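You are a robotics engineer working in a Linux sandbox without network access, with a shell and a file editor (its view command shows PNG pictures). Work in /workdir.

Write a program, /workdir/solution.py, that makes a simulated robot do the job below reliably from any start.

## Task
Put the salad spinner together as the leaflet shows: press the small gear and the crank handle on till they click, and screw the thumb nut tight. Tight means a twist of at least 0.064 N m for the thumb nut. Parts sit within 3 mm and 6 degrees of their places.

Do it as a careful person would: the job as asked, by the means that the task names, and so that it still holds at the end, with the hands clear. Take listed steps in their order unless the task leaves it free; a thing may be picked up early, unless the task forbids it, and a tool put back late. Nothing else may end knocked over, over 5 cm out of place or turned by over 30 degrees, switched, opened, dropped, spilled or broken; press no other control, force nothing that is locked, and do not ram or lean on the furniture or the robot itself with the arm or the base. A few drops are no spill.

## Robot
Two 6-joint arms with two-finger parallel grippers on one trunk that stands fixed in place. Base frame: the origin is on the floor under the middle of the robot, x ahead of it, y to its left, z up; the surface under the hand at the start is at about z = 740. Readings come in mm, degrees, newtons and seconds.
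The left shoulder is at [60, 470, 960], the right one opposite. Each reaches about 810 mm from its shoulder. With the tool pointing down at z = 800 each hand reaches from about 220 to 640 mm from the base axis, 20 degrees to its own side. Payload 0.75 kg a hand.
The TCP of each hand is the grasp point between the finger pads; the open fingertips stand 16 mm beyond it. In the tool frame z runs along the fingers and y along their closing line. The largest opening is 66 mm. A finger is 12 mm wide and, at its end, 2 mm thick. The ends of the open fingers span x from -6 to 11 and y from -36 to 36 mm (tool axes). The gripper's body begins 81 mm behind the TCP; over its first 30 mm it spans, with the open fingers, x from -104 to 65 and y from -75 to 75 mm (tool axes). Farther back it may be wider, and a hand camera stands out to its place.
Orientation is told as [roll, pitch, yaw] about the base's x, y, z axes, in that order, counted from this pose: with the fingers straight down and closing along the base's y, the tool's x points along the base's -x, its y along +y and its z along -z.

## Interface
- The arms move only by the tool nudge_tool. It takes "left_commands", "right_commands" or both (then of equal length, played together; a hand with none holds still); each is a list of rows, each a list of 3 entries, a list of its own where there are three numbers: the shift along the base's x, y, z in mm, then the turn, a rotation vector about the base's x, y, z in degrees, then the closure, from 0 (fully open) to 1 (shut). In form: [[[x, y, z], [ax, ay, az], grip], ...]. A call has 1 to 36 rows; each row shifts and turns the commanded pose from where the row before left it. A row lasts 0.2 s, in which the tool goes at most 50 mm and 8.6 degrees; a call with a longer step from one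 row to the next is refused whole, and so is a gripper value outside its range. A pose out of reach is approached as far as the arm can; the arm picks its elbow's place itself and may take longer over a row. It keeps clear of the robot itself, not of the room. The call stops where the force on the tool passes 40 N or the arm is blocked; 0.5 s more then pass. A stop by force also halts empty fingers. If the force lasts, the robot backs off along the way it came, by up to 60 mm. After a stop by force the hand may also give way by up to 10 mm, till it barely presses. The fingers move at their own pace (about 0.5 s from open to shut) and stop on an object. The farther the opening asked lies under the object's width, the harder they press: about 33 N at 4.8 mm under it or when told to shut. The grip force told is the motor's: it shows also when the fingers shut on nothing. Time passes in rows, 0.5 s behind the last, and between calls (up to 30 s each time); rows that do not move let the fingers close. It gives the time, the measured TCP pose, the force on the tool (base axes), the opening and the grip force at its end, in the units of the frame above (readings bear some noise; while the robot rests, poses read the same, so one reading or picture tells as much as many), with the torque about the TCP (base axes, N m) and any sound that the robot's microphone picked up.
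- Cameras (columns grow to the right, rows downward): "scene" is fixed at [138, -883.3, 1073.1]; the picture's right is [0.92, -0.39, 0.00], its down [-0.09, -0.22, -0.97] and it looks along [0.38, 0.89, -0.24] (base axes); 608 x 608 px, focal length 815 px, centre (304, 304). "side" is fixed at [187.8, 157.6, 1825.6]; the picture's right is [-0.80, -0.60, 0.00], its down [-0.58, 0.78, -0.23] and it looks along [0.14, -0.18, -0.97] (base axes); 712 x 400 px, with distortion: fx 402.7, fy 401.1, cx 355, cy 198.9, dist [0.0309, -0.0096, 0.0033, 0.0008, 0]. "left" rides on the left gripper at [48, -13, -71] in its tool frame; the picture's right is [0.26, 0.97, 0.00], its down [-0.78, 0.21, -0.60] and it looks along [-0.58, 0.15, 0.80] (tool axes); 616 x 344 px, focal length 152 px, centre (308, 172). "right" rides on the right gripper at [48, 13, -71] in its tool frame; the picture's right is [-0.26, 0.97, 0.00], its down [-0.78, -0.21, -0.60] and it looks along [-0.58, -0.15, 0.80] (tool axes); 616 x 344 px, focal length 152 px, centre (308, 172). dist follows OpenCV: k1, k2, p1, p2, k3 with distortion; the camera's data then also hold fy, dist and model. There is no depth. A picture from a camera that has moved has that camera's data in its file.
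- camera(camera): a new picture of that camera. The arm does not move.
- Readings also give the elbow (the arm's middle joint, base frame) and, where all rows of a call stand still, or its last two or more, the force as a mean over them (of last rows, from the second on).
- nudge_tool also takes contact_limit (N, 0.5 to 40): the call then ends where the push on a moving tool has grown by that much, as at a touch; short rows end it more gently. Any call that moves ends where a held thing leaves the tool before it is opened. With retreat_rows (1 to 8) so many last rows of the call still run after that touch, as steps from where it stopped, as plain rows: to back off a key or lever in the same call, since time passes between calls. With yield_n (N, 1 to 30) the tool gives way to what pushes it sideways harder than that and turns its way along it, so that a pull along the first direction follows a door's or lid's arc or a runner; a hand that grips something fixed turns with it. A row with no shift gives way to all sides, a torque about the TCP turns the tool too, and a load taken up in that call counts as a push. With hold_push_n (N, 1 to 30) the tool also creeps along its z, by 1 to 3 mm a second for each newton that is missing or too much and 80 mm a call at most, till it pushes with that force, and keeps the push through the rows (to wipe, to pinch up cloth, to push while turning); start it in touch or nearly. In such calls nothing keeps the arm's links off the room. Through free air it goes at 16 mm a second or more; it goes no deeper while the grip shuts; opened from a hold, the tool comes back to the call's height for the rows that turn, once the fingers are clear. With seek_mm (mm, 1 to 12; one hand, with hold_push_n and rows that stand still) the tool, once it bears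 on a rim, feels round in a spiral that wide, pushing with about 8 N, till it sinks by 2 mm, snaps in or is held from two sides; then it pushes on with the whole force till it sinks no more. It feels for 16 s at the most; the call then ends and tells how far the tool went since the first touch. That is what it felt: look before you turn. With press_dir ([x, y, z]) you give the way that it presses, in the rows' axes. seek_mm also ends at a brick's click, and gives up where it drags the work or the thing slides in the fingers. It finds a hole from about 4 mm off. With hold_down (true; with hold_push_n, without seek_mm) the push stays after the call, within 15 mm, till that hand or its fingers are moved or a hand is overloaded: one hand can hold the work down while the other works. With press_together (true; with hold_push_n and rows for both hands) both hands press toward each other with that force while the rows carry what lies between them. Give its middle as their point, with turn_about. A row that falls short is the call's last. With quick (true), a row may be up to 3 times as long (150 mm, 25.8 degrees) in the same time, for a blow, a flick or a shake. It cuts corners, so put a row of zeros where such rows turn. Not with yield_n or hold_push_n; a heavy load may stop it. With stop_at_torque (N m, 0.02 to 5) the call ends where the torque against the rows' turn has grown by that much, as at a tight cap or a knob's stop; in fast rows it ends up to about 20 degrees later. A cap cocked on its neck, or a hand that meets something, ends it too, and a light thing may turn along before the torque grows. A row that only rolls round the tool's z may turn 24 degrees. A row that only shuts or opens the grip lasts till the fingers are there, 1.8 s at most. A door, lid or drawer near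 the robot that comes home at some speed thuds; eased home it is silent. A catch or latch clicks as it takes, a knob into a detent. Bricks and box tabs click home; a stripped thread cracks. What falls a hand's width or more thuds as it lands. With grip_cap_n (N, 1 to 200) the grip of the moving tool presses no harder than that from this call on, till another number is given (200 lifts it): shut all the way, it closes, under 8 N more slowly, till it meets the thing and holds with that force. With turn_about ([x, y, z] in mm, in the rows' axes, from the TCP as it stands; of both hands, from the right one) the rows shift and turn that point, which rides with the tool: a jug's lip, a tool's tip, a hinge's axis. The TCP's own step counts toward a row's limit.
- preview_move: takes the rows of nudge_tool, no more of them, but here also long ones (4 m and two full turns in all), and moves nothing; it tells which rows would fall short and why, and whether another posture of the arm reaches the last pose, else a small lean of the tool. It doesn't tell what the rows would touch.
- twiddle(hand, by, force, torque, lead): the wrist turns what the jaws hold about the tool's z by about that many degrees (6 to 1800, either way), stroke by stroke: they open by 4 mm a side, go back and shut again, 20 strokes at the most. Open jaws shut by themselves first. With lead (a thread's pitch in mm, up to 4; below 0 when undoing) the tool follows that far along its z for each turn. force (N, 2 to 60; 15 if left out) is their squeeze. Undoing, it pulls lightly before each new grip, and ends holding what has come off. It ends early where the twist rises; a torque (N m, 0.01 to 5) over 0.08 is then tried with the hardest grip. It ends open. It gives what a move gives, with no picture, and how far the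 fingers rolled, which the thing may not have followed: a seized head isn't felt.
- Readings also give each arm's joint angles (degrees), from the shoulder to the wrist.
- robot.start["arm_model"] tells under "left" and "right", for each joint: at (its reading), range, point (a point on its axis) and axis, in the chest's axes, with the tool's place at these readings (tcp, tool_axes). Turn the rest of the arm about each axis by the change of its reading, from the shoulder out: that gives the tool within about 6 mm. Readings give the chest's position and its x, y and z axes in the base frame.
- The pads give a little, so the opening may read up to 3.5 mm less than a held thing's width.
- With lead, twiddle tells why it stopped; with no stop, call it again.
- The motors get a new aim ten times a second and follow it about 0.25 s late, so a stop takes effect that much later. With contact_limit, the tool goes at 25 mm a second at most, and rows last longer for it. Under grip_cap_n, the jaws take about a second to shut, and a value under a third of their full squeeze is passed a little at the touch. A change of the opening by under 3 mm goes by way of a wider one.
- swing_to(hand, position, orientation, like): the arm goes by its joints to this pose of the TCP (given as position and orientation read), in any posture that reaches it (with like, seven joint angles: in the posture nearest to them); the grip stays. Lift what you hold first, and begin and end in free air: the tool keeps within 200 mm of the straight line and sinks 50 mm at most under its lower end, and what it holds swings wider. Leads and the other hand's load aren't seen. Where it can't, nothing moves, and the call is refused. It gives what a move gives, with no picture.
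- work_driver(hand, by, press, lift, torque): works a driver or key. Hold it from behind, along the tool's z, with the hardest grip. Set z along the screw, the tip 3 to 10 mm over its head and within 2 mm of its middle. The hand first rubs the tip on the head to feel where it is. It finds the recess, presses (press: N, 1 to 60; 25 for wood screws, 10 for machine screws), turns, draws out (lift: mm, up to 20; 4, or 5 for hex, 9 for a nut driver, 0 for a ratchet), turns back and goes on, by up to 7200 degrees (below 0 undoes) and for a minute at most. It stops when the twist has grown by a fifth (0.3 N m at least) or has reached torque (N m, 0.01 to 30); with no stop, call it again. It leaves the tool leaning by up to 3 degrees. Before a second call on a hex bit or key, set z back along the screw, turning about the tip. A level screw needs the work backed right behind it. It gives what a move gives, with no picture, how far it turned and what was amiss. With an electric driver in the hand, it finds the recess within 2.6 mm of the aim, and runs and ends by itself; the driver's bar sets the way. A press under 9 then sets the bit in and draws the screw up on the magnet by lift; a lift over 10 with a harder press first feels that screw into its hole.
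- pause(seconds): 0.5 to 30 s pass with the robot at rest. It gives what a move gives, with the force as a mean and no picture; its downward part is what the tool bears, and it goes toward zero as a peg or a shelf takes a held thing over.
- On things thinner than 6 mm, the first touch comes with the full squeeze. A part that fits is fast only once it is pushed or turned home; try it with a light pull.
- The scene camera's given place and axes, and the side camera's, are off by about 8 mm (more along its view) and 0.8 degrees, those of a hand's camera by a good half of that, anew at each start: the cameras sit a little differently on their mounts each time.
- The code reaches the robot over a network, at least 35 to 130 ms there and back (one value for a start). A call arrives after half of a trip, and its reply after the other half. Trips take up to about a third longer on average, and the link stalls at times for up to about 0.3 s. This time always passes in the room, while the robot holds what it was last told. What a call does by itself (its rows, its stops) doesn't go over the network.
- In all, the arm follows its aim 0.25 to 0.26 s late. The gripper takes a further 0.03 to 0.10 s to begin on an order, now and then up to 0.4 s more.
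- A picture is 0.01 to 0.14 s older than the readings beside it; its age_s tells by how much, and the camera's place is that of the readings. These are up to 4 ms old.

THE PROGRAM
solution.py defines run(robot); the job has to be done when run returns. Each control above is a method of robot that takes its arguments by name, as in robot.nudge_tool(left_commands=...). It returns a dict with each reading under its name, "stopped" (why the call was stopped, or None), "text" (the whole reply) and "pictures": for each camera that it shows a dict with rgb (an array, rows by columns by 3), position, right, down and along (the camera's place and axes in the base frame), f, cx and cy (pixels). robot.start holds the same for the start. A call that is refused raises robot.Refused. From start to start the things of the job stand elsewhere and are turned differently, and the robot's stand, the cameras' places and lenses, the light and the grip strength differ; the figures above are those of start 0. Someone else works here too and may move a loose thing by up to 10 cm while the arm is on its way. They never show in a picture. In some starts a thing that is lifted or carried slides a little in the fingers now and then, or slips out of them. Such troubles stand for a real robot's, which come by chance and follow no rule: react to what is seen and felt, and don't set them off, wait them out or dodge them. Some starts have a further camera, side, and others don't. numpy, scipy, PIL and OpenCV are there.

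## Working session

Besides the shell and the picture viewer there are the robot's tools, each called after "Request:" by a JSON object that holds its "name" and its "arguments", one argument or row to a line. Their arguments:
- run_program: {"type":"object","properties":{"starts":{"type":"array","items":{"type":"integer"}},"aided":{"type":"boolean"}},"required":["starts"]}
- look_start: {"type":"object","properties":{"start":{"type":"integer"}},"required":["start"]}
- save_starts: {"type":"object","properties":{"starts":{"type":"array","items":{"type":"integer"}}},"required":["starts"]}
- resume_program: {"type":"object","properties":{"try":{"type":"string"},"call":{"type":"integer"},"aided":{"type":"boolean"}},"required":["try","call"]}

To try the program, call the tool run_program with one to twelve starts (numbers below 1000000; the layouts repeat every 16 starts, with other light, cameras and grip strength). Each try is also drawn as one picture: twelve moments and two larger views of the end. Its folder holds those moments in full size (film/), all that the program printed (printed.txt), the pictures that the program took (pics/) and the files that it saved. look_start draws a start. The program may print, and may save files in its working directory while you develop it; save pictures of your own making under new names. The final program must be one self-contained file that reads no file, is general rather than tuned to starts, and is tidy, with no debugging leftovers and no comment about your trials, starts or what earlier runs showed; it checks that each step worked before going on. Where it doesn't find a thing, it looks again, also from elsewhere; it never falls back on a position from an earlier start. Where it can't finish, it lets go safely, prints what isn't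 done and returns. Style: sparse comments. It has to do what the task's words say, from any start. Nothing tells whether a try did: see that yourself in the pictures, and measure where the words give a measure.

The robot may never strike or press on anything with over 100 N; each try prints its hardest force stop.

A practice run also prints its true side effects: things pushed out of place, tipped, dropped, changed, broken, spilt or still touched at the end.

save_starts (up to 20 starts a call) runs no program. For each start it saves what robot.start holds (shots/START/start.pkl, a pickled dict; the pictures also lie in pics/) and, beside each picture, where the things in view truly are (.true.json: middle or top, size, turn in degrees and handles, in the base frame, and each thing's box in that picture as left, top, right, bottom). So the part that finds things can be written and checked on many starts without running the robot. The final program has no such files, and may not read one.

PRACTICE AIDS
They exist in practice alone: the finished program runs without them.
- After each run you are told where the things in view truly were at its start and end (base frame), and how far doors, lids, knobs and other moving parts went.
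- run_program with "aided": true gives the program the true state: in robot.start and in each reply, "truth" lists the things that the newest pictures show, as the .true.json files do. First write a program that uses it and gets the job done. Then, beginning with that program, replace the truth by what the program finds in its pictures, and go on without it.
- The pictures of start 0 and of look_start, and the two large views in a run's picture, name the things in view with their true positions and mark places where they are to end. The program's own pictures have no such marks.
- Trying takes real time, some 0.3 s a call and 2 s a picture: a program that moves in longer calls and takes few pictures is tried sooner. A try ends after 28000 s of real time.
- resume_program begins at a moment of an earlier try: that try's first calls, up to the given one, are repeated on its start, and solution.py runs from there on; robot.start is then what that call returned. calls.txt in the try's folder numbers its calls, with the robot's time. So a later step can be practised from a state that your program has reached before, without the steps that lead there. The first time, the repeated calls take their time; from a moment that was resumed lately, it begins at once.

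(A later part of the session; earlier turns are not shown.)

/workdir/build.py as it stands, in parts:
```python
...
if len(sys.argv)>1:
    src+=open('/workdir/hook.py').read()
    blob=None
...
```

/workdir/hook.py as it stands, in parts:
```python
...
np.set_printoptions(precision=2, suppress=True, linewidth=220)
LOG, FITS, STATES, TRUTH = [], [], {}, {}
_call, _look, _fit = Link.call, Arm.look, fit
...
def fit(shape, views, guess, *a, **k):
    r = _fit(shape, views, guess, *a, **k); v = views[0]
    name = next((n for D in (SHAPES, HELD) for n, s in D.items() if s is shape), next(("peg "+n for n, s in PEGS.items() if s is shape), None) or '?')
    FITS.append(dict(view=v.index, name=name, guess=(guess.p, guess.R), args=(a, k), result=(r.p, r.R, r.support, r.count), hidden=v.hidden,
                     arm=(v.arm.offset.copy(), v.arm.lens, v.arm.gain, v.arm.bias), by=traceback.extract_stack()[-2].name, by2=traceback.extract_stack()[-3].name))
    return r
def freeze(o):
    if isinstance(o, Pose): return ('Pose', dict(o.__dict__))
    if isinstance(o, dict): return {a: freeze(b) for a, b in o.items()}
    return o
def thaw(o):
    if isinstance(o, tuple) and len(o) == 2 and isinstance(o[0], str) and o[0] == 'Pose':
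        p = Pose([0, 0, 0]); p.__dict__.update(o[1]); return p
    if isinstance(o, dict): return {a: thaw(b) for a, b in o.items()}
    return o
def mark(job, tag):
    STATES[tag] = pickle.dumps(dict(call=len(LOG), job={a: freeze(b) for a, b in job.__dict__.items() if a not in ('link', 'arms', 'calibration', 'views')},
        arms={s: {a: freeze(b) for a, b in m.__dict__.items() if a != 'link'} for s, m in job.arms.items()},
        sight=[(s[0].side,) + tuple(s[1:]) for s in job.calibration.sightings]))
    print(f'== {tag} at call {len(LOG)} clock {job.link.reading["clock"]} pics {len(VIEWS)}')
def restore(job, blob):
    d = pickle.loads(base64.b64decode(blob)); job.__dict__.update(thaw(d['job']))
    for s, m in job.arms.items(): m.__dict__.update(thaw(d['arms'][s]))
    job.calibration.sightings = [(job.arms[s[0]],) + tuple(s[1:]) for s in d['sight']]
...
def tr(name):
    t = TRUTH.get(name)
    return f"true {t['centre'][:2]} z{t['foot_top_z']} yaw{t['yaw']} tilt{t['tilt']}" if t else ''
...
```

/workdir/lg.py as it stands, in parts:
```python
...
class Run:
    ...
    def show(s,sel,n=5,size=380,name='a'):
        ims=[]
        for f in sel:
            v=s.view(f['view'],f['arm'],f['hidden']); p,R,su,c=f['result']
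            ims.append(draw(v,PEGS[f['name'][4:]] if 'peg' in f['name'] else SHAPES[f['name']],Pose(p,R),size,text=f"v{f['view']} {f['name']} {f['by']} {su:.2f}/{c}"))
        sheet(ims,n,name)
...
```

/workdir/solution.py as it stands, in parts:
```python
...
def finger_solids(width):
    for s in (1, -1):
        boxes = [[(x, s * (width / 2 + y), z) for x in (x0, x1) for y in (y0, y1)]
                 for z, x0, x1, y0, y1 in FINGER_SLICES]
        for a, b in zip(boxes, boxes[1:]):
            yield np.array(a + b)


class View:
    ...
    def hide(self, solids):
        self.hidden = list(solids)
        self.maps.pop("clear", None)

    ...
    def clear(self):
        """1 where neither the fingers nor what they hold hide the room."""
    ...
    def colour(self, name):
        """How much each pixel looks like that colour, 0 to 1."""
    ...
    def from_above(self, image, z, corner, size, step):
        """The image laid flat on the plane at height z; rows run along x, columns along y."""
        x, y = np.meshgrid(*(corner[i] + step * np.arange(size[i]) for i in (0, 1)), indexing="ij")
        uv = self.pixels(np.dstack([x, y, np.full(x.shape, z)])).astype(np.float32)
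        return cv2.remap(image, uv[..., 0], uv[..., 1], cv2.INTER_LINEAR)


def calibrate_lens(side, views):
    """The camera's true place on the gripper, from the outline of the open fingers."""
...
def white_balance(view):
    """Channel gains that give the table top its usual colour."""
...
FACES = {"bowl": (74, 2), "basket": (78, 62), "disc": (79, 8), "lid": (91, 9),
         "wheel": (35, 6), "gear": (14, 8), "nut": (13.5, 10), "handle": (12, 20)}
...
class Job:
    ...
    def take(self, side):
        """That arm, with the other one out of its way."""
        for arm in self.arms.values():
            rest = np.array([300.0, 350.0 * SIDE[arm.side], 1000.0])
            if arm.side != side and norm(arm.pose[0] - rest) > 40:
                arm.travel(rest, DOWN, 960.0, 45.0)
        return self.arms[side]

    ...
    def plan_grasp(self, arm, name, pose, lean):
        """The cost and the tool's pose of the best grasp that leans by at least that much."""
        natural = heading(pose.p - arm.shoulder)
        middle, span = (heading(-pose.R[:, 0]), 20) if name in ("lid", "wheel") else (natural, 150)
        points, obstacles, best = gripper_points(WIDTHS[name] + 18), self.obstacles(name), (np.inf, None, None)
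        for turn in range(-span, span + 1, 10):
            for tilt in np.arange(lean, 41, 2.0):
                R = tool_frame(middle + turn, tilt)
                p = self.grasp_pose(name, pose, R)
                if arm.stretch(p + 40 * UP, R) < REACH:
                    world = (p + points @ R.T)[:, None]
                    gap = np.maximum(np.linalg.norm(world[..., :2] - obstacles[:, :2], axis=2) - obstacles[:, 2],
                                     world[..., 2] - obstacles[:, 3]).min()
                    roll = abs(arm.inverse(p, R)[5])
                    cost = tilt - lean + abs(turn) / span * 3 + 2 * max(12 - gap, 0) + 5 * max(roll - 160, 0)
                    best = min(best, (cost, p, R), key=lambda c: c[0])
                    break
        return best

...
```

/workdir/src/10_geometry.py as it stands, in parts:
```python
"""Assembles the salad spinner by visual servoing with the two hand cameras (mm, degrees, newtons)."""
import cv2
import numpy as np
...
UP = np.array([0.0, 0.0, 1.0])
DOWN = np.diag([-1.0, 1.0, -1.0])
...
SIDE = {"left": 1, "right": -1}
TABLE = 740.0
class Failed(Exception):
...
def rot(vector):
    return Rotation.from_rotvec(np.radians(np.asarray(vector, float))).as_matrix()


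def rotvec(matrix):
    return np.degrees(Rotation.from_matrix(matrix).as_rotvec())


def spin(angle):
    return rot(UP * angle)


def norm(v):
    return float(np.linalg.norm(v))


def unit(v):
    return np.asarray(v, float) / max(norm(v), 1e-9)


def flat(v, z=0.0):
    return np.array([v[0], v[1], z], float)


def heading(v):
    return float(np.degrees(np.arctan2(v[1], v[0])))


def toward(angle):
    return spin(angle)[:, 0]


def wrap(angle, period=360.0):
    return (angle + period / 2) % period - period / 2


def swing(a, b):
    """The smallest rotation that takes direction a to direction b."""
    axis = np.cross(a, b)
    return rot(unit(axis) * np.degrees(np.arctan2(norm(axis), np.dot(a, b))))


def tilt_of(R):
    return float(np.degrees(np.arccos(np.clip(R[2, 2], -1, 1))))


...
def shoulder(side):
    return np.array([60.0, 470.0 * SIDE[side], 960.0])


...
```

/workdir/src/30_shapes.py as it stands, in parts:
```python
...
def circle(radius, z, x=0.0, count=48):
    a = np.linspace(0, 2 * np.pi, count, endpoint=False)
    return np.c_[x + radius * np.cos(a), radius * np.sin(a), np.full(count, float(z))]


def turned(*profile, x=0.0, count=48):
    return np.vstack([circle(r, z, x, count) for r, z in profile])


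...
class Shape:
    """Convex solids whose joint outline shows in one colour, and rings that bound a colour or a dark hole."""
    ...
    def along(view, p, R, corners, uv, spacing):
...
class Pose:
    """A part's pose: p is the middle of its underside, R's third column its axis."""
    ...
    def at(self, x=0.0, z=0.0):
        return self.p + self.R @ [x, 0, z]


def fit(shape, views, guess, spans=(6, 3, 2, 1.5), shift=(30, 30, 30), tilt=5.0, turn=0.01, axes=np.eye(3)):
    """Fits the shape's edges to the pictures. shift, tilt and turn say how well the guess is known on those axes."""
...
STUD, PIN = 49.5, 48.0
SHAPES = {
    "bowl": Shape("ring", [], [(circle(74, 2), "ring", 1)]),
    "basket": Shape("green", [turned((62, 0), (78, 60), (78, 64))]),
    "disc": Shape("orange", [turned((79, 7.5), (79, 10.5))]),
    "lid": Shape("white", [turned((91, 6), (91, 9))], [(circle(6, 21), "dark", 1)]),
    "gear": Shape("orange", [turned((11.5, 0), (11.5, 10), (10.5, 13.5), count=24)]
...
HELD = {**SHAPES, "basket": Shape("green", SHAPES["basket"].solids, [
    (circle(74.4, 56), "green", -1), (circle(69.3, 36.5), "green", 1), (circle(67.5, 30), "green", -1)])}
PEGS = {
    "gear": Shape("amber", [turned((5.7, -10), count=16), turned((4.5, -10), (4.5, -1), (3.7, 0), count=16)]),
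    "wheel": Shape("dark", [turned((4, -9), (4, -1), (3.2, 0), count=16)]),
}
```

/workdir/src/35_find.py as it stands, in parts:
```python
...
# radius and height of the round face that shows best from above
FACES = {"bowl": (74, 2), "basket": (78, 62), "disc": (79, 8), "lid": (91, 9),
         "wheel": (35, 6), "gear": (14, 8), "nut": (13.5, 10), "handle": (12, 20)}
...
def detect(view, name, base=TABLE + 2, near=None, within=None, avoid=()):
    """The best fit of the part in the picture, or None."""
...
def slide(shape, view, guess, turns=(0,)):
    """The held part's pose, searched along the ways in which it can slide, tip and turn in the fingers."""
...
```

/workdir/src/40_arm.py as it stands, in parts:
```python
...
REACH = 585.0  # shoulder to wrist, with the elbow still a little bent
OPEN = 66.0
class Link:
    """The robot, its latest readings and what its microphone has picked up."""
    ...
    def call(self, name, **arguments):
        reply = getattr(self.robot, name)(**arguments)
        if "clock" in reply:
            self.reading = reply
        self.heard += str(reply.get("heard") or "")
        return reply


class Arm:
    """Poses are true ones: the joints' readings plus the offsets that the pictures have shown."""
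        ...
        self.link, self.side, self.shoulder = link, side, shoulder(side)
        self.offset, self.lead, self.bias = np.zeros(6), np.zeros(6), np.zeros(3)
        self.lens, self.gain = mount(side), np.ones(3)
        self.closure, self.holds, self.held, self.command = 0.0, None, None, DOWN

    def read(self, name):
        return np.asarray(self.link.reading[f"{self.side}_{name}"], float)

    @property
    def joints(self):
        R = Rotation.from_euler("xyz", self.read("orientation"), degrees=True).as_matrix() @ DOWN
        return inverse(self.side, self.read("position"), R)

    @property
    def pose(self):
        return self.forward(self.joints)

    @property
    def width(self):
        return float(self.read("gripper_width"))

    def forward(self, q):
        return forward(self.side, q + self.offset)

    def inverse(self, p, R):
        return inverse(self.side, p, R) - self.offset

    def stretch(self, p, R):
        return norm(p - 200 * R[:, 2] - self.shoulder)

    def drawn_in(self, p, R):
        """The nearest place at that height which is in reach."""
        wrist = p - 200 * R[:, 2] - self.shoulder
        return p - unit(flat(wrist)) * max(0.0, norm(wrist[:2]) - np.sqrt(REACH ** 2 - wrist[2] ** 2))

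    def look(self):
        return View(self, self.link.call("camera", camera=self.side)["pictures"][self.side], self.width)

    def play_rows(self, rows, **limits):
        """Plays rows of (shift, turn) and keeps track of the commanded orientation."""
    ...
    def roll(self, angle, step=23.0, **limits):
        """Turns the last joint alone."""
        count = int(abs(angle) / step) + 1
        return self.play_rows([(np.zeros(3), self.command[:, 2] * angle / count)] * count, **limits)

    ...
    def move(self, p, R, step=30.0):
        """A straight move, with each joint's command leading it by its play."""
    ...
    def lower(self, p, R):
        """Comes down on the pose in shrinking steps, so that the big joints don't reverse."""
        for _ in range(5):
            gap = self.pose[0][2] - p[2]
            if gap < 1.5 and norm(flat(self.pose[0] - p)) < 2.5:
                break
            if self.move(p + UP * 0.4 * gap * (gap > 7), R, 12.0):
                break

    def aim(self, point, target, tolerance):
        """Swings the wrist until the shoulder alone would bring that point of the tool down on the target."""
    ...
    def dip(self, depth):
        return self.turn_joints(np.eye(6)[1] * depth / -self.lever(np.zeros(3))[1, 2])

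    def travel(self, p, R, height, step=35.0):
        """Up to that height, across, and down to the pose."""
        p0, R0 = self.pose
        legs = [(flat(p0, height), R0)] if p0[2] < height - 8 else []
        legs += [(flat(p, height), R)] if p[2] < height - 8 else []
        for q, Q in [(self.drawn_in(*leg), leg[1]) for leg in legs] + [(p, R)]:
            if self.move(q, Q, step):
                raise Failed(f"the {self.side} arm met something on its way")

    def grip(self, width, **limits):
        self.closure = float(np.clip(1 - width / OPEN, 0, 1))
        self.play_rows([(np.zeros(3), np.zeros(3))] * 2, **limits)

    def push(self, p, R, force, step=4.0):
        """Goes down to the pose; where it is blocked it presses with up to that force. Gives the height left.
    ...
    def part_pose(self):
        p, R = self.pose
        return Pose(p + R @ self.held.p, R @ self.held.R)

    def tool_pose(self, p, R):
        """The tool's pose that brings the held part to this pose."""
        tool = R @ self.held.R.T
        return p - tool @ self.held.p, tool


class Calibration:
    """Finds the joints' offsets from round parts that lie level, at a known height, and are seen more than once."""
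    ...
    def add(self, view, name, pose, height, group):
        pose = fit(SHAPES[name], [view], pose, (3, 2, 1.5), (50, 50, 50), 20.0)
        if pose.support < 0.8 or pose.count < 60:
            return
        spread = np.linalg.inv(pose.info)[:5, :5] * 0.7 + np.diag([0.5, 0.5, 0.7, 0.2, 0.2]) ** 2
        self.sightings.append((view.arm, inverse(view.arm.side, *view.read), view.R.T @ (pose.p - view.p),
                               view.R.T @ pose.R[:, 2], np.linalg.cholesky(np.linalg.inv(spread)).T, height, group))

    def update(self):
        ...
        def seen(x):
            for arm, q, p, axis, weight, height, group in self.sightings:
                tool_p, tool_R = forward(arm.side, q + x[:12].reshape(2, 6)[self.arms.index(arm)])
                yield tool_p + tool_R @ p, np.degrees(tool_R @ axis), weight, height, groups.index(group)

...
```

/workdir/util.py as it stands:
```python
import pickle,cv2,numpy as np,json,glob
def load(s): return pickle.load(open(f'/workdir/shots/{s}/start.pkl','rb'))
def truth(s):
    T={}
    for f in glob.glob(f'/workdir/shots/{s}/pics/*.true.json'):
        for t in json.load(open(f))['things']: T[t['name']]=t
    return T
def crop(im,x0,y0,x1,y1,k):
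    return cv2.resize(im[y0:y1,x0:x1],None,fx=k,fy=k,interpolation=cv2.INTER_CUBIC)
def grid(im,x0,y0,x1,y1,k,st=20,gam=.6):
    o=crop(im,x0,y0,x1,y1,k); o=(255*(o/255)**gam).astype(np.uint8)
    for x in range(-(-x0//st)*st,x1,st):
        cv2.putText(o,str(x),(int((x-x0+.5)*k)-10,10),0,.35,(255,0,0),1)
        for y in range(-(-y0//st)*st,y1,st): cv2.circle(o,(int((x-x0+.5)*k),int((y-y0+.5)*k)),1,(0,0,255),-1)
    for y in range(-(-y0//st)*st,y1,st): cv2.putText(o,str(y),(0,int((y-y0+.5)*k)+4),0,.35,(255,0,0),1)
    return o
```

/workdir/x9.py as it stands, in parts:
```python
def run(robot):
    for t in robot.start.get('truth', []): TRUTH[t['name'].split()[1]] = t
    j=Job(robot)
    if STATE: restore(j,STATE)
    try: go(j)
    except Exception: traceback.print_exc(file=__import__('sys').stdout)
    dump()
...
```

```bash
cd /workdir && head -30 runs/013*/calls.txt | cut -c1-200; sed -n '/^def go\|^def run/,$p' runs/013*/solution.py | head -40; python3 - <<'E'
from dev import *
for s in range(16):
    T=truth(s); print(s,[(n[:9],t['centre'][:2],t.get('yaw')) for n,t in T.items() if n.split()[-1] not in FACES])
print(json.dumps(truth(0)['crank wheel']))
E
```

```text
1 2.6 s nudge_tool
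2 5.5 s nudge_tool
3 6.3 s nudge_tool
4 7.1 s nudge_tool
5 8.0 s nudge_tool
6 8.8 s nudge_tool
7 9.8 s nudge_tool
8 10.6 s nudge_tool
9 11.4 s nudge_tool
10 12.2 s nudge_tool
11 13.0 s nudge_tool
12 13.9 s nudge_tool
13 14.7 s nudge_tool
14 15.5 s nudge_tool
15 16.3 s nudge_tool
16 17.1 s nudge_tool
17 18.0 s nudge_tool
18 18.8 s nudge_tool
19 19.6 s nudge_tool
20 20.5 s nudge_tool
21 21.3 s nudge_tool
22 22.1 s nudge_tool
23 23.0 s nudge_tool
24 23.8 s nudge_tool
25 24.6 s nudge_tool
26 25.5 s nudge_tool
27 26.3 s nudge_tool
28 27.1 s nudge_tool
29 28.0 s nudge_tool
30 28.8 s nudge_tool
def run(robot):
    j=Job(robot); a=j.take('right')
    p=flat(a.shoulder+toward(50)*520,880); R=tool_frame(50,0)
    a.move(p+UP*30,R); a.move(p,R)
    for k,d,n in ((4,-.1,1),(3,.1,1),(0,.04,1),(2,.1,1),(1,.05,1),(4,.1,4),(2,.1,4),(5,.1,1)):
        q=a.joints+a.lead; p0,R0=a.pose; e=np.eye(6)[k]
        J0=a.read('joint angles')[[0,1,3,4,5,6]]
        way=forward('right',q+e*.01*np.sign(d))[0]-forward('right',q)[0]; lever=norm(way)*100; way=unit(way)
        print('joint',k,'step',d,'rows',n,'lever %.1f'%lever); out=[]
        for i in range(24):
            a.send([q+e*d*(i+(m+1)/n) for m in range(n)])
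            dp=a.pose[0]-p0; out.append((dp@way/max(lever,.01),norm(dp-way*(dp@way)),(a.read('joint angles')[[0,1,3,4,5,6]]-J0)[k]))
        for row in np.array(out).T: print('  ',' '.join('%.2f'%x for x in row))
    dump()
0 [('black par', [434.0, -301.0], -91.0), ('grey part', [443.0, 286.0], -89.0)]
1 [('grey part', [429.0, 334.0], -89.0), ('black par', [440.0, -255.0], -90.0)]
2 [('black par', [490.0, -205.0], -90.0), ('grey part', [500.0, 373.0], -88.0)]
3 [('black par', [490.0, -205.0], -90.0)]
4 [('black par', [490.0, -355.0], -90.0), ('grey part', [505.0, 240.0], -89.0), ('green nap', [497.0, -686.0], None)]
5 [('grey part', [511.0, 251.0], -93.0), ('black par', [490.0, -305.0], -90.0)]
6 [('black par', [544.0, -255.0], -90.0), ('grey part', [553.0, 330.0], -93.0)]
7 [('black par', [490.0, -141.0], -92.0), ('grey part', [500.0, 439.0], -93.0)]
8 [('grey part', [508.0, 279.0], -91.0), ('black par', [481.0, -291.0], -86.0)]
9 [('black par', [440.0, -255.0], -90.0), ('grey part', [450.0, 299.0], -93.0)]
10 [('black par', [490.0, -255.0], -90.0), ('grey part', [497.0, 337.0], -94.0)]
11 [('black par', [436.0, -347.0], -93.0), ('grey part', [429.0, 224.0], -88.0)]
12 [('black par', [490.0, -305.0], -90.0), ('grey part', [491.0, 269.0], -84.0), ('green nap', [497.0, -636.0], None)]
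13 [('black par', [440.0, -155.0], -90.0), ('grey part', [431.0, 413.0], -89.0)]
14 [('black par', [540.0, -255.0], -90.0), ('grey part', [555.0, 331.0], -84.0)]
15 [('black par', [432.0, -262.0], -87.0), ('grey part', [444.0, 326.0], -96.0)]
{"name": "crank wheel", "centre": [304.0, -365.0, 762.0], "size": [95.0, 75.0, 37.0], "yaw": 93.0, "tilt": 0, "foot_top_z": [744.0, 781.0]}
```

View /workdir/runs/013_start4/film.png

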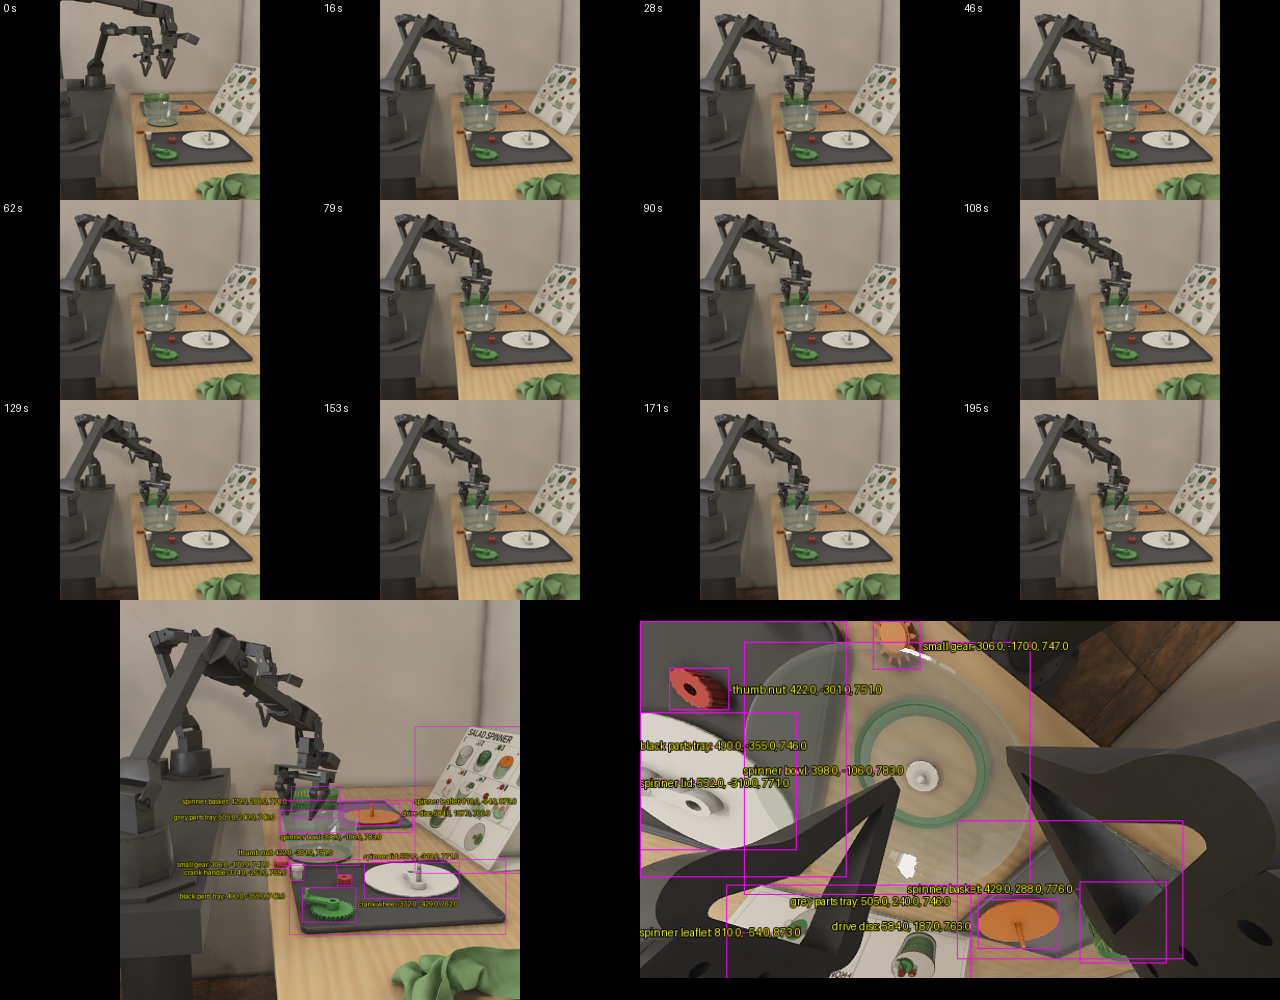

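```bash
cd /workdir && cp -r src src_old1 && python3 - <<'E'
import re
def sub(f,a,b):
    s=open(f).read(); assert s.count(a)==1,(f,a,s.count(a)); open(f,'w').write(s.replace(a,b))
sub('src/30_shapes.py','(circle(74, 2), "ring", 1)','(circle(74, 4), "ring", 1)')
sub('src/35_find.py','"bowl": (74, 2)','"bowl": (74, 4)')
sub('src/30_shapes.py','''PEGS = {
    "gear": Shape("amber", [turned((5.7, -10), count=16), turned((4.5, -10), (4.5, -1), (3.7, 0), count=16)]),
    "wheel": Shape("dark", [turned((4, -9), (4, -1), (3.2, 0), count=16)]),
}''','''STUD_TIP = Shape("dark", [turned((4, -9), (4, -1), (3.2, 0), count=16)])''')
sub('src/40_arm.py','''        reply = getattr(self.robot, name)(**arguments)
''','''        try:
            reply = getattr(self.robot, name)(**arguments)
        except self.robot.Refused as refusal:
            raise Failed(f"{name} was refused: {refusal}")
''')
sub('src/40_arm.py','''    def forward(self, q):''','''    @property
    def twist(self):
        return -SIDE[self.side] * self.joints[5]

    def forward(self, q):''')
sub('src/40_arm.py','''        """Comes down on the pose in shrinking steps, so that the big joints don't reverse."""
        for _ in range(5):
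            gap = self.pose[0][2] - p[2]
            if gap < 1.5 and norm(flat(self.pose[0] - p)) < 2.5:
                break
            if self.move(p + UP * 0.4 * gap * (gap > 7), R, 12.0):
                break
''','''        """Comes down on the pose in shrinking steps, so that the big joints don't reverse. False if it is blocked."""
        for _ in range(6):
            z = self.pose[0][2]
            gap = z - p[2]
            if gap < 1.5 and norm(flat(self.pose[0] - p)) < 2.5:
                break
            step = 0.6 * gap if gap > 7 else gap
            if self.move(flat(p, z - step), R, 12.0) or z - self.pose[0][2] < 0.7 * step - 3:
                return False
        return True

    def rise(self, height, step=10.0):
        p, R = self.pose
        self.travel(self.drawn_in(p + height * UP, R), R, 0.0, step)

    def settle_on(self, p, R):
        """Goes to the pose by a call that sets the command itself, so that the command is known exactly."""
        p, R = forward(self.side, self.inverse(p, R))
        angles = Rotation.from_matrix(R @ DOWN).as_euler("xyz", degrees=True)
        self.link.call("swing_to", hand=self.side, position=p.tolist(), orientation=angles.tolist(),
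                       like=self.read("joint angles").tolist())
        self.lead, self.command = np.zeros(6), R
''')
sub('src/40_arm.py','''                raise Failed(f"the {self.side} arm met something on its way")''','''                raise Failed(f"the {self.side} arm was stopped on its way")''')
E
cat > src/50_job.py <<'E'


# ---------------------------------------------------------------- the table

class Table:
    """A map of where the bare top shows and where the trays stand."""

    CORNER, SIZE, STEP = np.array([160.0, -640.0]), (150, 320), 4.0

    def __init__(self, views, parts):
        self.cells = np.dstack([*(np.indices(self.SIZE) * self.STEP + self.CORNER[:, None, None]), np.zeros(self.SIZE)])
        wood = np.max([v.from_above(v.colour("wood") * v.clear(), TABLE, self.CORNER, self.SIZE, self.STEP) for v in views], 0)
        covered = (wood < 0.5) & (self.distance(parts["bowl"].p) > 78)
        self.tray = cv2.morphologyEx(covered.astype(np.uint8), cv2.MORPH_OPEN, np.ones((21, 21), np.uint8))
        self.margin = sum(cv2.distanceTransform(m, cv2.DIST_L2, 5) for m in (self.tray, 1 - self.tray)) * self.STEP
        self.front = min(pose.p[0] - FACES[name][0] for name, pose in parts.items())

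    def distance(self, p):
        return np.linalg.norm(self.cells - flat(p), axis=2)

    def cell(self, p):
        return np.unravel_index(np.argmin(self.distance(p)), self.SIZE)

    def height(self, p):
        return TABLE + 4.0 * self.tray[self.cell(p)]

    def rims(self, p):
        """The trays' rims near p, as upright cylinders: x, y, radius, top."""
        cells = self.cells[(self.tray > 0) & (self.margin <= self.STEP) & (self.distance(p) < 70)]
        return np.c_[cells[:, :2], np.tile([4.0, TABLE + 12], (len(cells), 1))]

    def best(self, cost, what):
        if not np.isfinite(cost.min()):
            raise Failed(f"there is no free place for the {what}")
        p = self.cells[np.unravel_index(np.argmin(cost), self.SIZE)]
        return flat(p, self.height(p))


# ---------------------------------------------------------------- the job

HEIGHTS = {"bowl": 86, "basket": 64, "disc": 44, "lid": 54, "gear": 14, "wheel": 37, "nut": 14, "handle": 30}
WIDTHS = {"basket": 24, "disc": 10.5, "lid": 28, "gear": 31, "wheel": 20.5, "nut": 25.7, "handle": 22}
# how high over a part's underside the fingertips stay
TIPS = {"basket": 14, "disc": 11, "lid": 10.5, "gear": 2, "wheel": 10, "nut": 3.5, "handle": 12}
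SMALL = ("gear", "wheel", "nut", "handle")
# what a part goes on, how far off its axis, the heights at which it enters and sits, what it may lack, the push
Seat = namedtuple("Seat", "parent x entry home slack force")
SEATS = {
    "basket": Seat("bowl", 0, 25, 9, 5.0, 4), "disc": Seat("basket", 0, 64, 58, 3.0, 4),
    "lid": Seat("disc", 0, 44, 13, 3.5, 4), "gear": Seat("lid", 0, 31, 21, 2.5, 16),
    "wheel": Seat("lid", STUD, 54, 21, 3.0, 4), "nut": Seat("wheel", 0, 33, 30, 1.5, 4),
    "handle": Seat("wheel", PIN, 37, 22, 2.5, 16),
}
CLICKS = ("gear", "handle")
ELBOW_ROOM = 150.0


def tool_frame(yaw, lean):
    return spin(yaw) @ rot([0, -lean, 0]) @ DOWN


def tool_yaw(R):
    return heading(R[:, 1]) - 90


def clearance(points, cylinders):
    """How near the points come to each of these upright cylinders: x, y, radius, top."""
    sideways = np.linalg.norm(points[:, None, :2] - cylinders[:, :2], axis=2) - cylinders[:, 2]
    return np.maximum(sideways, points[:, None, 2] - cylinders[:, 3]).min(0)


def gripper_points(width):
    body = np.mgrid[-104:66:13, -75:76:15, -81:-80].reshape(3, -1).T
    camera = np.mgrid[35:66:15, -30:31:15, -62:-61].reshape(3, -1).T
    fingers = [(a + (b - a) * t) for s in finger_solids(width) for a, b in zip(s[:4], s[4:]) for t in (0, 0.2, 0.5)]
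    return np.vstack([body, camera, fingers])


class Job:
    def __init__(self, robot):
        self.link = Link(robot)
        self.arms = {side: Arm(self.link, side) for side in SIDE}
        self.calibration = Calibration(self.arms.values())
        self.parts, self.mounted, self.views, self.clicked = {}, ["bowl"], [], set()
        self.table, self.spot = None, np.array([390.0, 0.0, TABLE])

    @property
    def ceiling(self):
        """The height at which a part or the fingertips pass over everything."""
        return max([TABLE + HEIGHTS["bowl"]] + [pose.p[2] + HEIGHTS[name] for name, pose in self.parts.items()]) + 30

    # ------------------------------------------------------------ looking round

    def park(self, arm):
        rest = np.array([300.0, self.spot[1] + 350.0 * SIDE[arm.side], 1000.0])
        if norm(arm.pose[0] - rest) > 40:
            arm.closure = 0.0
            arm.travel(rest, tool_frame(heading(self.spot - rest), 0), self.ceiling + 40, 45.0)

    def take(self, side):
        """That arm, with the other one out of its way."""
        self.park(self.arms["left" if side == "right" else "right"])
        return self.arms[side]

    def nearest(self, p):
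        return self.take(min(SIDE, key=lambda side: norm(shoulder(side) - p)))

    def lean_for(self, arm, p, reach=REACH):
        """How far the tool has to lean away from the shoulder to get to p."""
        yaw = heading(p - arm.shoulder)
        return next((a for a in range(41) if arm.stretch(p, tool_frame(yaw, a)) < reach), 41)

    def look_from(self, arm, p, height=0.0):
        p = flat(p, max(height, self.ceiling + 10))
        R = tool_frame(heading(p - arm.shoulder), min(self.lean_for(arm, p), 30))
        arm.closure = 0.0
        arm.travel(arm.drawn_in(p, R), R, p[2], 45.0)
        return arm.look()

    def set_up_cameras(self):
        self.views = []
        for side, arm in self.arms.items():
            views = [arm.look()]
            arm.bias += views[0].read[0] - arm.read("position")
            for x in (500, 320):
                arm.travel(np.array([x, 240.0 * SIDE[side], 1000.0]), DOWN, 960.0, 45.0)
                views.append(arm.look())
            arm.lens = calibrate_lens(side, views)
            for view in views:
                view.place().maps.clear()
            arm.gain = white_balance(views[-1])
            for view in views:
                view.maps.clear()
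            self.views += views

    def survey(self):
        self.set_up_cameras()
        self.calibration.sightings = []
        for view in self.views:
            for name in ("lid", "disc"):
                pose = detect(view, name)
                if pose and pose.score > 0.7:
                    self.calibration.add(view, name, pose, TABLE + 4, name)
        self.calibration.update()
        self.find_in_survey()
        for side, name in (("left", "disc"), ("right", "lid")):
            arm, group = self.take(side), name
            for back in (70, -30):
                p = (self.parts.get(name) or self.search(name)).p
                view = self.look_from(arm, p - back * unit(flat(p - arm.shoulder)))
                pose = detect(view, name, near=p, within=130)
                if pose:
                    group += " moved" * (norm(flat(pose.p - p)) > 18)
                    self.calibration.add(view, name, pose, TABLE + 4, group)
                    self.parts[name] = pose
            self.calibration.update()
        self.find_in_survey()
        for name in FACES:
            if name not in self.parts:
                self.search(name)
        self.table = Table(self.views, self.parts)

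    def taken_up(self, name):
        """Where a loose part can't be, since a large one stands there."""
        return [(pose.p, 85) for other, pose in self.parts.items() if name in SMALL and other not in SMALL]

    def find_in_survey(self):
        for name in FACES:
            found = [(pose.score / (1 + (norm(flat(pose.p - view.eye)) / 400) ** 2), pose) for view in self.views
                     for pose in [detect(view.place(), name, avoid=self.taken_up(name))] if pose]
            if found:
                self.parts[name] = max(found, key=lambda c: c[0])[1]

    def level_of(self, name):
        """The height of a mounted part's underside."""
        return TABLE if name == "bowl" else self.level_of(SEATS[name].parent) + SEATS[name].home

    def search(self, name):
        """Looks for the part all over the table, beginning where it was last."""
        places = [np.array([x, y, 0.0]) for y in (-420, -220, 0, 220, 420) for x in (340, 500)]
        last = self.parts[name].p if name in self.parts else places[2]
        levels = [self.level_of(name)] if name in self.mounted else [TABLE + 2]
        for place in [last] + sorted(places, key=lambda p: norm(flat(p - last))):
            view = self.look_from(self.nearest(place), place, 920.0)
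            for level in levels:
                pose = detect(view, name, level, place, 260, () if name in self.mounted else self.taken_up(name))
                if pose:
                    self.parts[name] = pose
                    return pose
        raise Failed(f"the {name} is nowhere to be seen")

    def inspect(self, arm, name):
        """A close look with the open hand at a part of the spinner; what is mounted is taken to have moved along."""
        for _ in range(3):
            old = self.parts[name].p
            view = self.look_from(self.take(arm.side), old - 15 * unit(flat(old - arm.shoulder)))
            pose = detect(view, name, self.level_of(name), old, 130) or self.search(name)
            for other in self.mounted:
                self.parts[other].p = self.parts[other].p + flat(pose.p - old) * (self.parts[other] is not pose)
            self.parts[name] = pose
            if norm(flat(pose.p - old)) < 25:
                return view
        raise Failed(f"the {name} can't be seen from close by")

    # ------------------------------------------------------------ picking up and setting down

    def obstacles(self, name):
        found = [(*pose.p[:2], 92 if other == "bowl" else FACES[other][0] + 3,
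                  pose.p[2] + {"lid": 21, "disc": 20}.get(other, HEIGHTS[other]))
                 for other, pose in self.parts.items() if other != name]
        pegs = [(*self.parts[other].at(x)[:2], 6, self.parts[other].p[2] + HEIGHTS[other])
                for other, x in (("disc", 0), ("lid", STUD), ("wheel", PIN)) if other != name]
        return np.array(found + pegs)

    def plan_grasp(self, arm, name, lean):
        """The cost and the tool's pose of the best grasp that leans by at least that much."""
        pose = self.parts[name]
        middle, span = (heading(-pose.R[:, 0]), 20) if name in ("lid", "wheel") else (heading(pose.p - arm.shoulder), 150)
        points, best = gripper_points(WIDTHS[name] + 18), (np.inf, None, None)
        obstacles, rims = self.obstacles(name), self.table.rims(pose.p)
        for turn in range(-span, span + 1, 10):
            for tilt in np.arange(lean, 41, 2.0):
                R = tool_frame(middle + turn, tilt)
                low = min((R @ [x, 0, 15.65])[2] for x in (-1, 8.65))
                p = flat(pose.p - R @ [2.5, 0, 10], pose.p[2] + TIPS[name] - low)
                if arm.stretch(p + 40 * UP, R) < REACH:
                    world = p + points @ R.T
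                    cost = (tilt + abs(turn) / span * 3 + 2 * np.maximum(12 - clearance(world, obstacles), 0).sum()
                            + 1.5 * np.max(6 - clearance(world, rims), initial=0)
                            + 5 * max(abs(arm.inverse(p, R)[5]) - 160, 0))
                    best = min(best, (cost, p, R), key=lambda c: c[0])
                    break
        return best

    def pick(self, arm, name, lean):
        for _ in range(6):
            _, p, R = self.plan_grasp(arm, name, lean)
            if p is None:
                raise Failed(f"the {name} is out of the {arm.side} arm's reach")
            old = self.parts[name].p
            arm.closure = 0.0
            arm.travel(arm.drawn_in(flat(p, max(p[2] + 42, old[2] + HEIGHTS[name] + 28)), R), R,
                       self.ceiling + 10 if norm(flat(arm.pose[0] - p)) > 25 else 0.0, 40.0)
            pose = detect(arm.look(), name, old[2], old, 120)
            if pose is None:
                self.search(name)
                self.take(arm.side)
                continue
            self.parts[name] = pose
            if name in SMALL and pose.p[2] < TABLE + 15:
                pose.p[2] = (pose.p[2] + self.table.height(pose.p)) / 2
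            _, q, Q = self.plan_grasp(arm, name, lean)
            if q is None or norm(q - p) > 20 or norm(rotvec(Q @ R.T)) > 25:
                continue
            arm.closure = 1 - (WIDTHS[name] + 18) / OPEN
            arm.move(q + 24 * UP, Q)
            if arm.lower(q, Q) or arm.pose[0][2] < q[2] + 3:
                arm.grip(0)
                if abs(arm.width - WIDTHS[name]) < 4:
                    p, R = arm.pose
                    arm.holds, arm.held = name, Pose(R.T @ (pose.p - p) * [1, 0, 1], R.T @ pose.R)
                    return arm.rise(25, 8.0)
                arm.grip(WIDTHS[name] + 18)
            arm.rise(45)
        raise Failed(f"the {name} could not be gripped")

    def carry(self, arm, p, Q):
        """Takes the held part over everything to that pose."""
        tool, R = arm.tool_pose(p, Q)
        arm.travel(arm.drawn_in(tool, R), R, tool[2] + max(self.ceiling - p[2], 0), 25.0)

    def level_turn(self, arm, p):
        """The held part's turn with which it lies level at p and the tool looks away from the shoulder."""
        return spin(heading(arm.part_pose().R[:, 0]) + heading(p - arm.shoulder) - tool_yaw(arm.pose[1]))

    def measure_held(self, arm, view):
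        name = arm.holds
        if arm.width < 0.5 * WIDTHS[name]:
            raise Failed(f"the {name} has slipped out of the fingers")
        guess = Pose(view.p + view.R @ arm.held.p, view.R @ arm.held.R)
        start = slide(HELD[name], view, guess, range(-16, 17, 2) if name == "wheel" else (0,))
        pose = fit(HELD[name], [view], start, (3, 2, 1.5), (3, 1, 3), (1.0, 1.5 if name in SMALL else 3.0),
                   3.0 if name in ("gear", "wheel") else 0.01, spin(tool_yaw(view.R)))
        pose = pose if pose.support > 0.25 else guess
        arm.held = Pose(view.R.T @ (pose.p - view.p), view.R.T @ pose.R)
        view.hide([pose.p + solid @ pose.R.T for solid in SHAPES[name].solids])
        return pose

    def release(self, arm):
        name, pose = arm.holds, arm.part_pose()
        arm.grip(WIDTHS[name] + 14)
        self.parts[name], arm.holds = pose, None
        arm.rise(max(30, pose.p[2] + HEIGHTS[name] + 28 - arm.pose[0][2]))

    def set_down(self, arm, p, Q):
        self.carry(arm, p + 35 * UP, Q)
        self.measure_held(arm, arm.look())
        arm.lower(*arm.tool_pose(p + 2 * UP, Q))
        arm.push(*arm.tool_pose(p - 4 * UP, Q), 0.0, 3.0)
        self.release(arm)

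    def free_place(self, arm, name):
        """An even place in easy reach of that arm, clear of the other parts and of the spinner."""
        table, radius = self.table, FACES[name][0] + 25 * (name == "wheel")
        room = np.min([table.distance(pose.p) - FACES[other][0] for other, pose in self.parts.items() if other != name], 0)
        reach = table.distance(arm.shoulder)
        cost = (table.distance(self.parts[name].p) / 20 + np.maximum(radius + 70 - room, 0)
                + np.maximum(radius + 35 - table.margin, 0) + np.maximum(reach - 500, 0) / 4)
        usable = ((room > radius + 25) & (table.margin > radius + 12) & (reach > 260) & (reach < 580)
                  & (np.minimum(table.distance(self.spot), table.distance(self.parts["bowl"].p)) > ELBOW_ROOM + 10 + radius)
                  & (table.cells[..., 0] > table.front + radius + 10) & (np.abs(table.cells[..., 1]) < 470))
        return table.best(np.where(usable, cost, np.inf), name)

    def choose_arm(self, name, target=None):
        """The arm that can take the part, and bring it to the target, with the least lean."""
        options = []
        for side, arm in self.arms.items():
            lean = 0 if target is None else self.lean_for(arm, target + 45 * UP, REACH - 15)
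            cost, _, R = self.plan_grasp(arm, name, lean)
            if R is not None:
                options.append((cost + 12 * (side == "left"), side, lean, tilt_of(R @ DOWN)))
        if not options:
            raise Failed(f"the {name} is out of reach")
        _, side, lean, needed = min(options)
        return self.take(side), lean, needed

    def set_aside(self, name):
        arm = self.choose_arm(name)[0]
        self.pick(arm, name, 0)
        place = self.free_place(arm, name)
        self.set_down(arm, place, self.level_turn(arm, place))

    # ------------------------------------------------------------ making room

    def choose_spot(self):
        """Where on the bare table both arms can work on the spinner."""
        table, bowl = self.table, self.parts["bowl"].p
        cost = sum((np.maximum(table.distance(shoulder(side)) - 560, 0) / scale) ** 2
                   for side, scale in (("left", 40), ("right", 50)))
        cost += sum(0.5 * (table.distance(self.parts[name].p) < ELBOW_ROOM + 5) for name in SMALL)
        cost += (np.maximum(100 - table.margin, 0) / 18) ** 2 + table.distance(bowl) / 800 + 0.3
        usable = (table.tray == 0) & (table.margin > 82) & (table.cells[..., 0] > table.front + 66)
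        for name in ("basket", "disc", "lid"):
            usable &= table.distance(self.parts[name].p) > FACES[name][0] + 105
        cost[table.cell(bowl)] -= 0.3
        usable[table.cell(bowl)] = True
        return table.best(np.where(usable, cost, np.inf), "bowl")

    def move_bowl(self, arm):
        bowl = self.parts["bowl"].p
        out = unit(flat(arm.shoulder - bowl))
        R = rot(np.cross(UP, out) * 11) @ spin(heading(out * SIDE[arm.side]) - 90) @ DOWN
        p = flat(bowl + out * 85.5 - R[:, 0] * 2.5, TABLE + 80)
        arm.closure = 0.45
        arm.travel(p - 45 * R[:, 2], R, 0.0)
        pose = detect(arm.look(), "bowl", TABLE, bowl, 130)
        if pose and norm(flat(pose.p - bowl)) > 12:
            return
        arm.move(p - 15 * R[:, 2], R, 10.0)
        if arm.lower(p, R):
            arm.grip(0)
            if 1.2 < arm.width < 7:
                p, R = arm.pose
                there = p + flat(self.spot - bowl)
                lift = 24 + max((HEIGHTS[name] for name in SMALL for t in np.linspace(0, 1, 9)
                                 if norm(flat(bowl + t * (self.spot - bowl) - self.parts[name].p)) < 105), default=0)
                arm.rise(lift, 8.0)
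                arm.travel(there + lift * UP, R, 0.0, 12.0)
                arm.lower(there - 3 * UP, R)
                self.parts["bowl"].p = self.spot.copy()
            arm.grip(30)
        arm.move(arm.pose[0] - 50 * R[:, 2], R, 15.0)

    def make_room(self):
        """Sets the bowl where both arms reach it, with no small part close by."""
        self.inspect(self.nearest(self.parts["bowl"].p), "bowl")
        self.spot = self.choose_spot()
        for name in SMALL:
            if norm(flat(self.parts[name].p - self.spot)) < ELBOW_ROOM:
                self.set_aside(name)
        for _ in range(4):
            if norm(flat(self.parts["bowl"].p - self.spot)) < 16:
                return
            arm = self.nearest(self.parts["bowl"].p)
            self.inspect(arm, "bowl")
            self.move_bowl(arm)
            self.inspect(arm, "bowl")
        raise Failed("the bowl could not be set in reach")

    # ------------------------------------------------------------ putting parts on

    def entry(self, name):
        seat = SEATS[name]
        return self.parts[seat.parent].at(seat.x, seat.entry)

    def find_stud(self, view, name):
        """How far the stud's tip is from where the part that shows it puts it."""
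        if name not in ("wheel", "nut"):
            return np.zeros(3)
        tip = fit(STUD_TIP, [view], Pose(self.entry(name)), (4, 2, 1.5), (2, 2, 0.01), 0.01)
        return flat(tip.p - self.entry(name)) * (tip.support > 0.5)

    def meshing_turn(self, stud):
        """The wheel's turn that puts its teeth between the gear's, with the crank pointing outward."""
        gear = self.parts["gear"]
        outward = heading(stud - gear.p)
        return outward + wrap(6 - 0.4 * wrap(heading(gear.R[:, 0]) - outward, 30), 12)

    def check_spinner(self, arm, name):
        """The idle hand's camera makes sure that the spinner still stands where it was seen."""
        idle = self.arms["left" if arm.side == "right" else "right"]
        known = self.parts[name].p
        pose = detect(idle.look(), name, known[2], known, 130)
        if pose and norm(flat(pose.p - known)) > 20:
            raise Failed("the spinner has been moved")

    def measure(self, arm):
        """Looks at the held part and at what it goes on; gives how high it stands over its seat."""
        view, name = arm.look(), arm.holds
        seat = SEATS[name]
        part, parent = self.measure_held(arm, view), self.parts[seat.parent]
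        if name in SMALL:
            pose = fit(SHAPES[seat.parent], [view], parent, (6, 3, 2, 1.5), (4, 4, 2), 1.0, 3.0 * (seat.parent == "wheel") + 0.01)
            if pose.support > 0.4:
                self.parts[seat.parent] = parent = pose
            else:
                self.check_spinner(arm, "lid")
        return part.p[2] - parent.at(seat.x, seat.home)[2]

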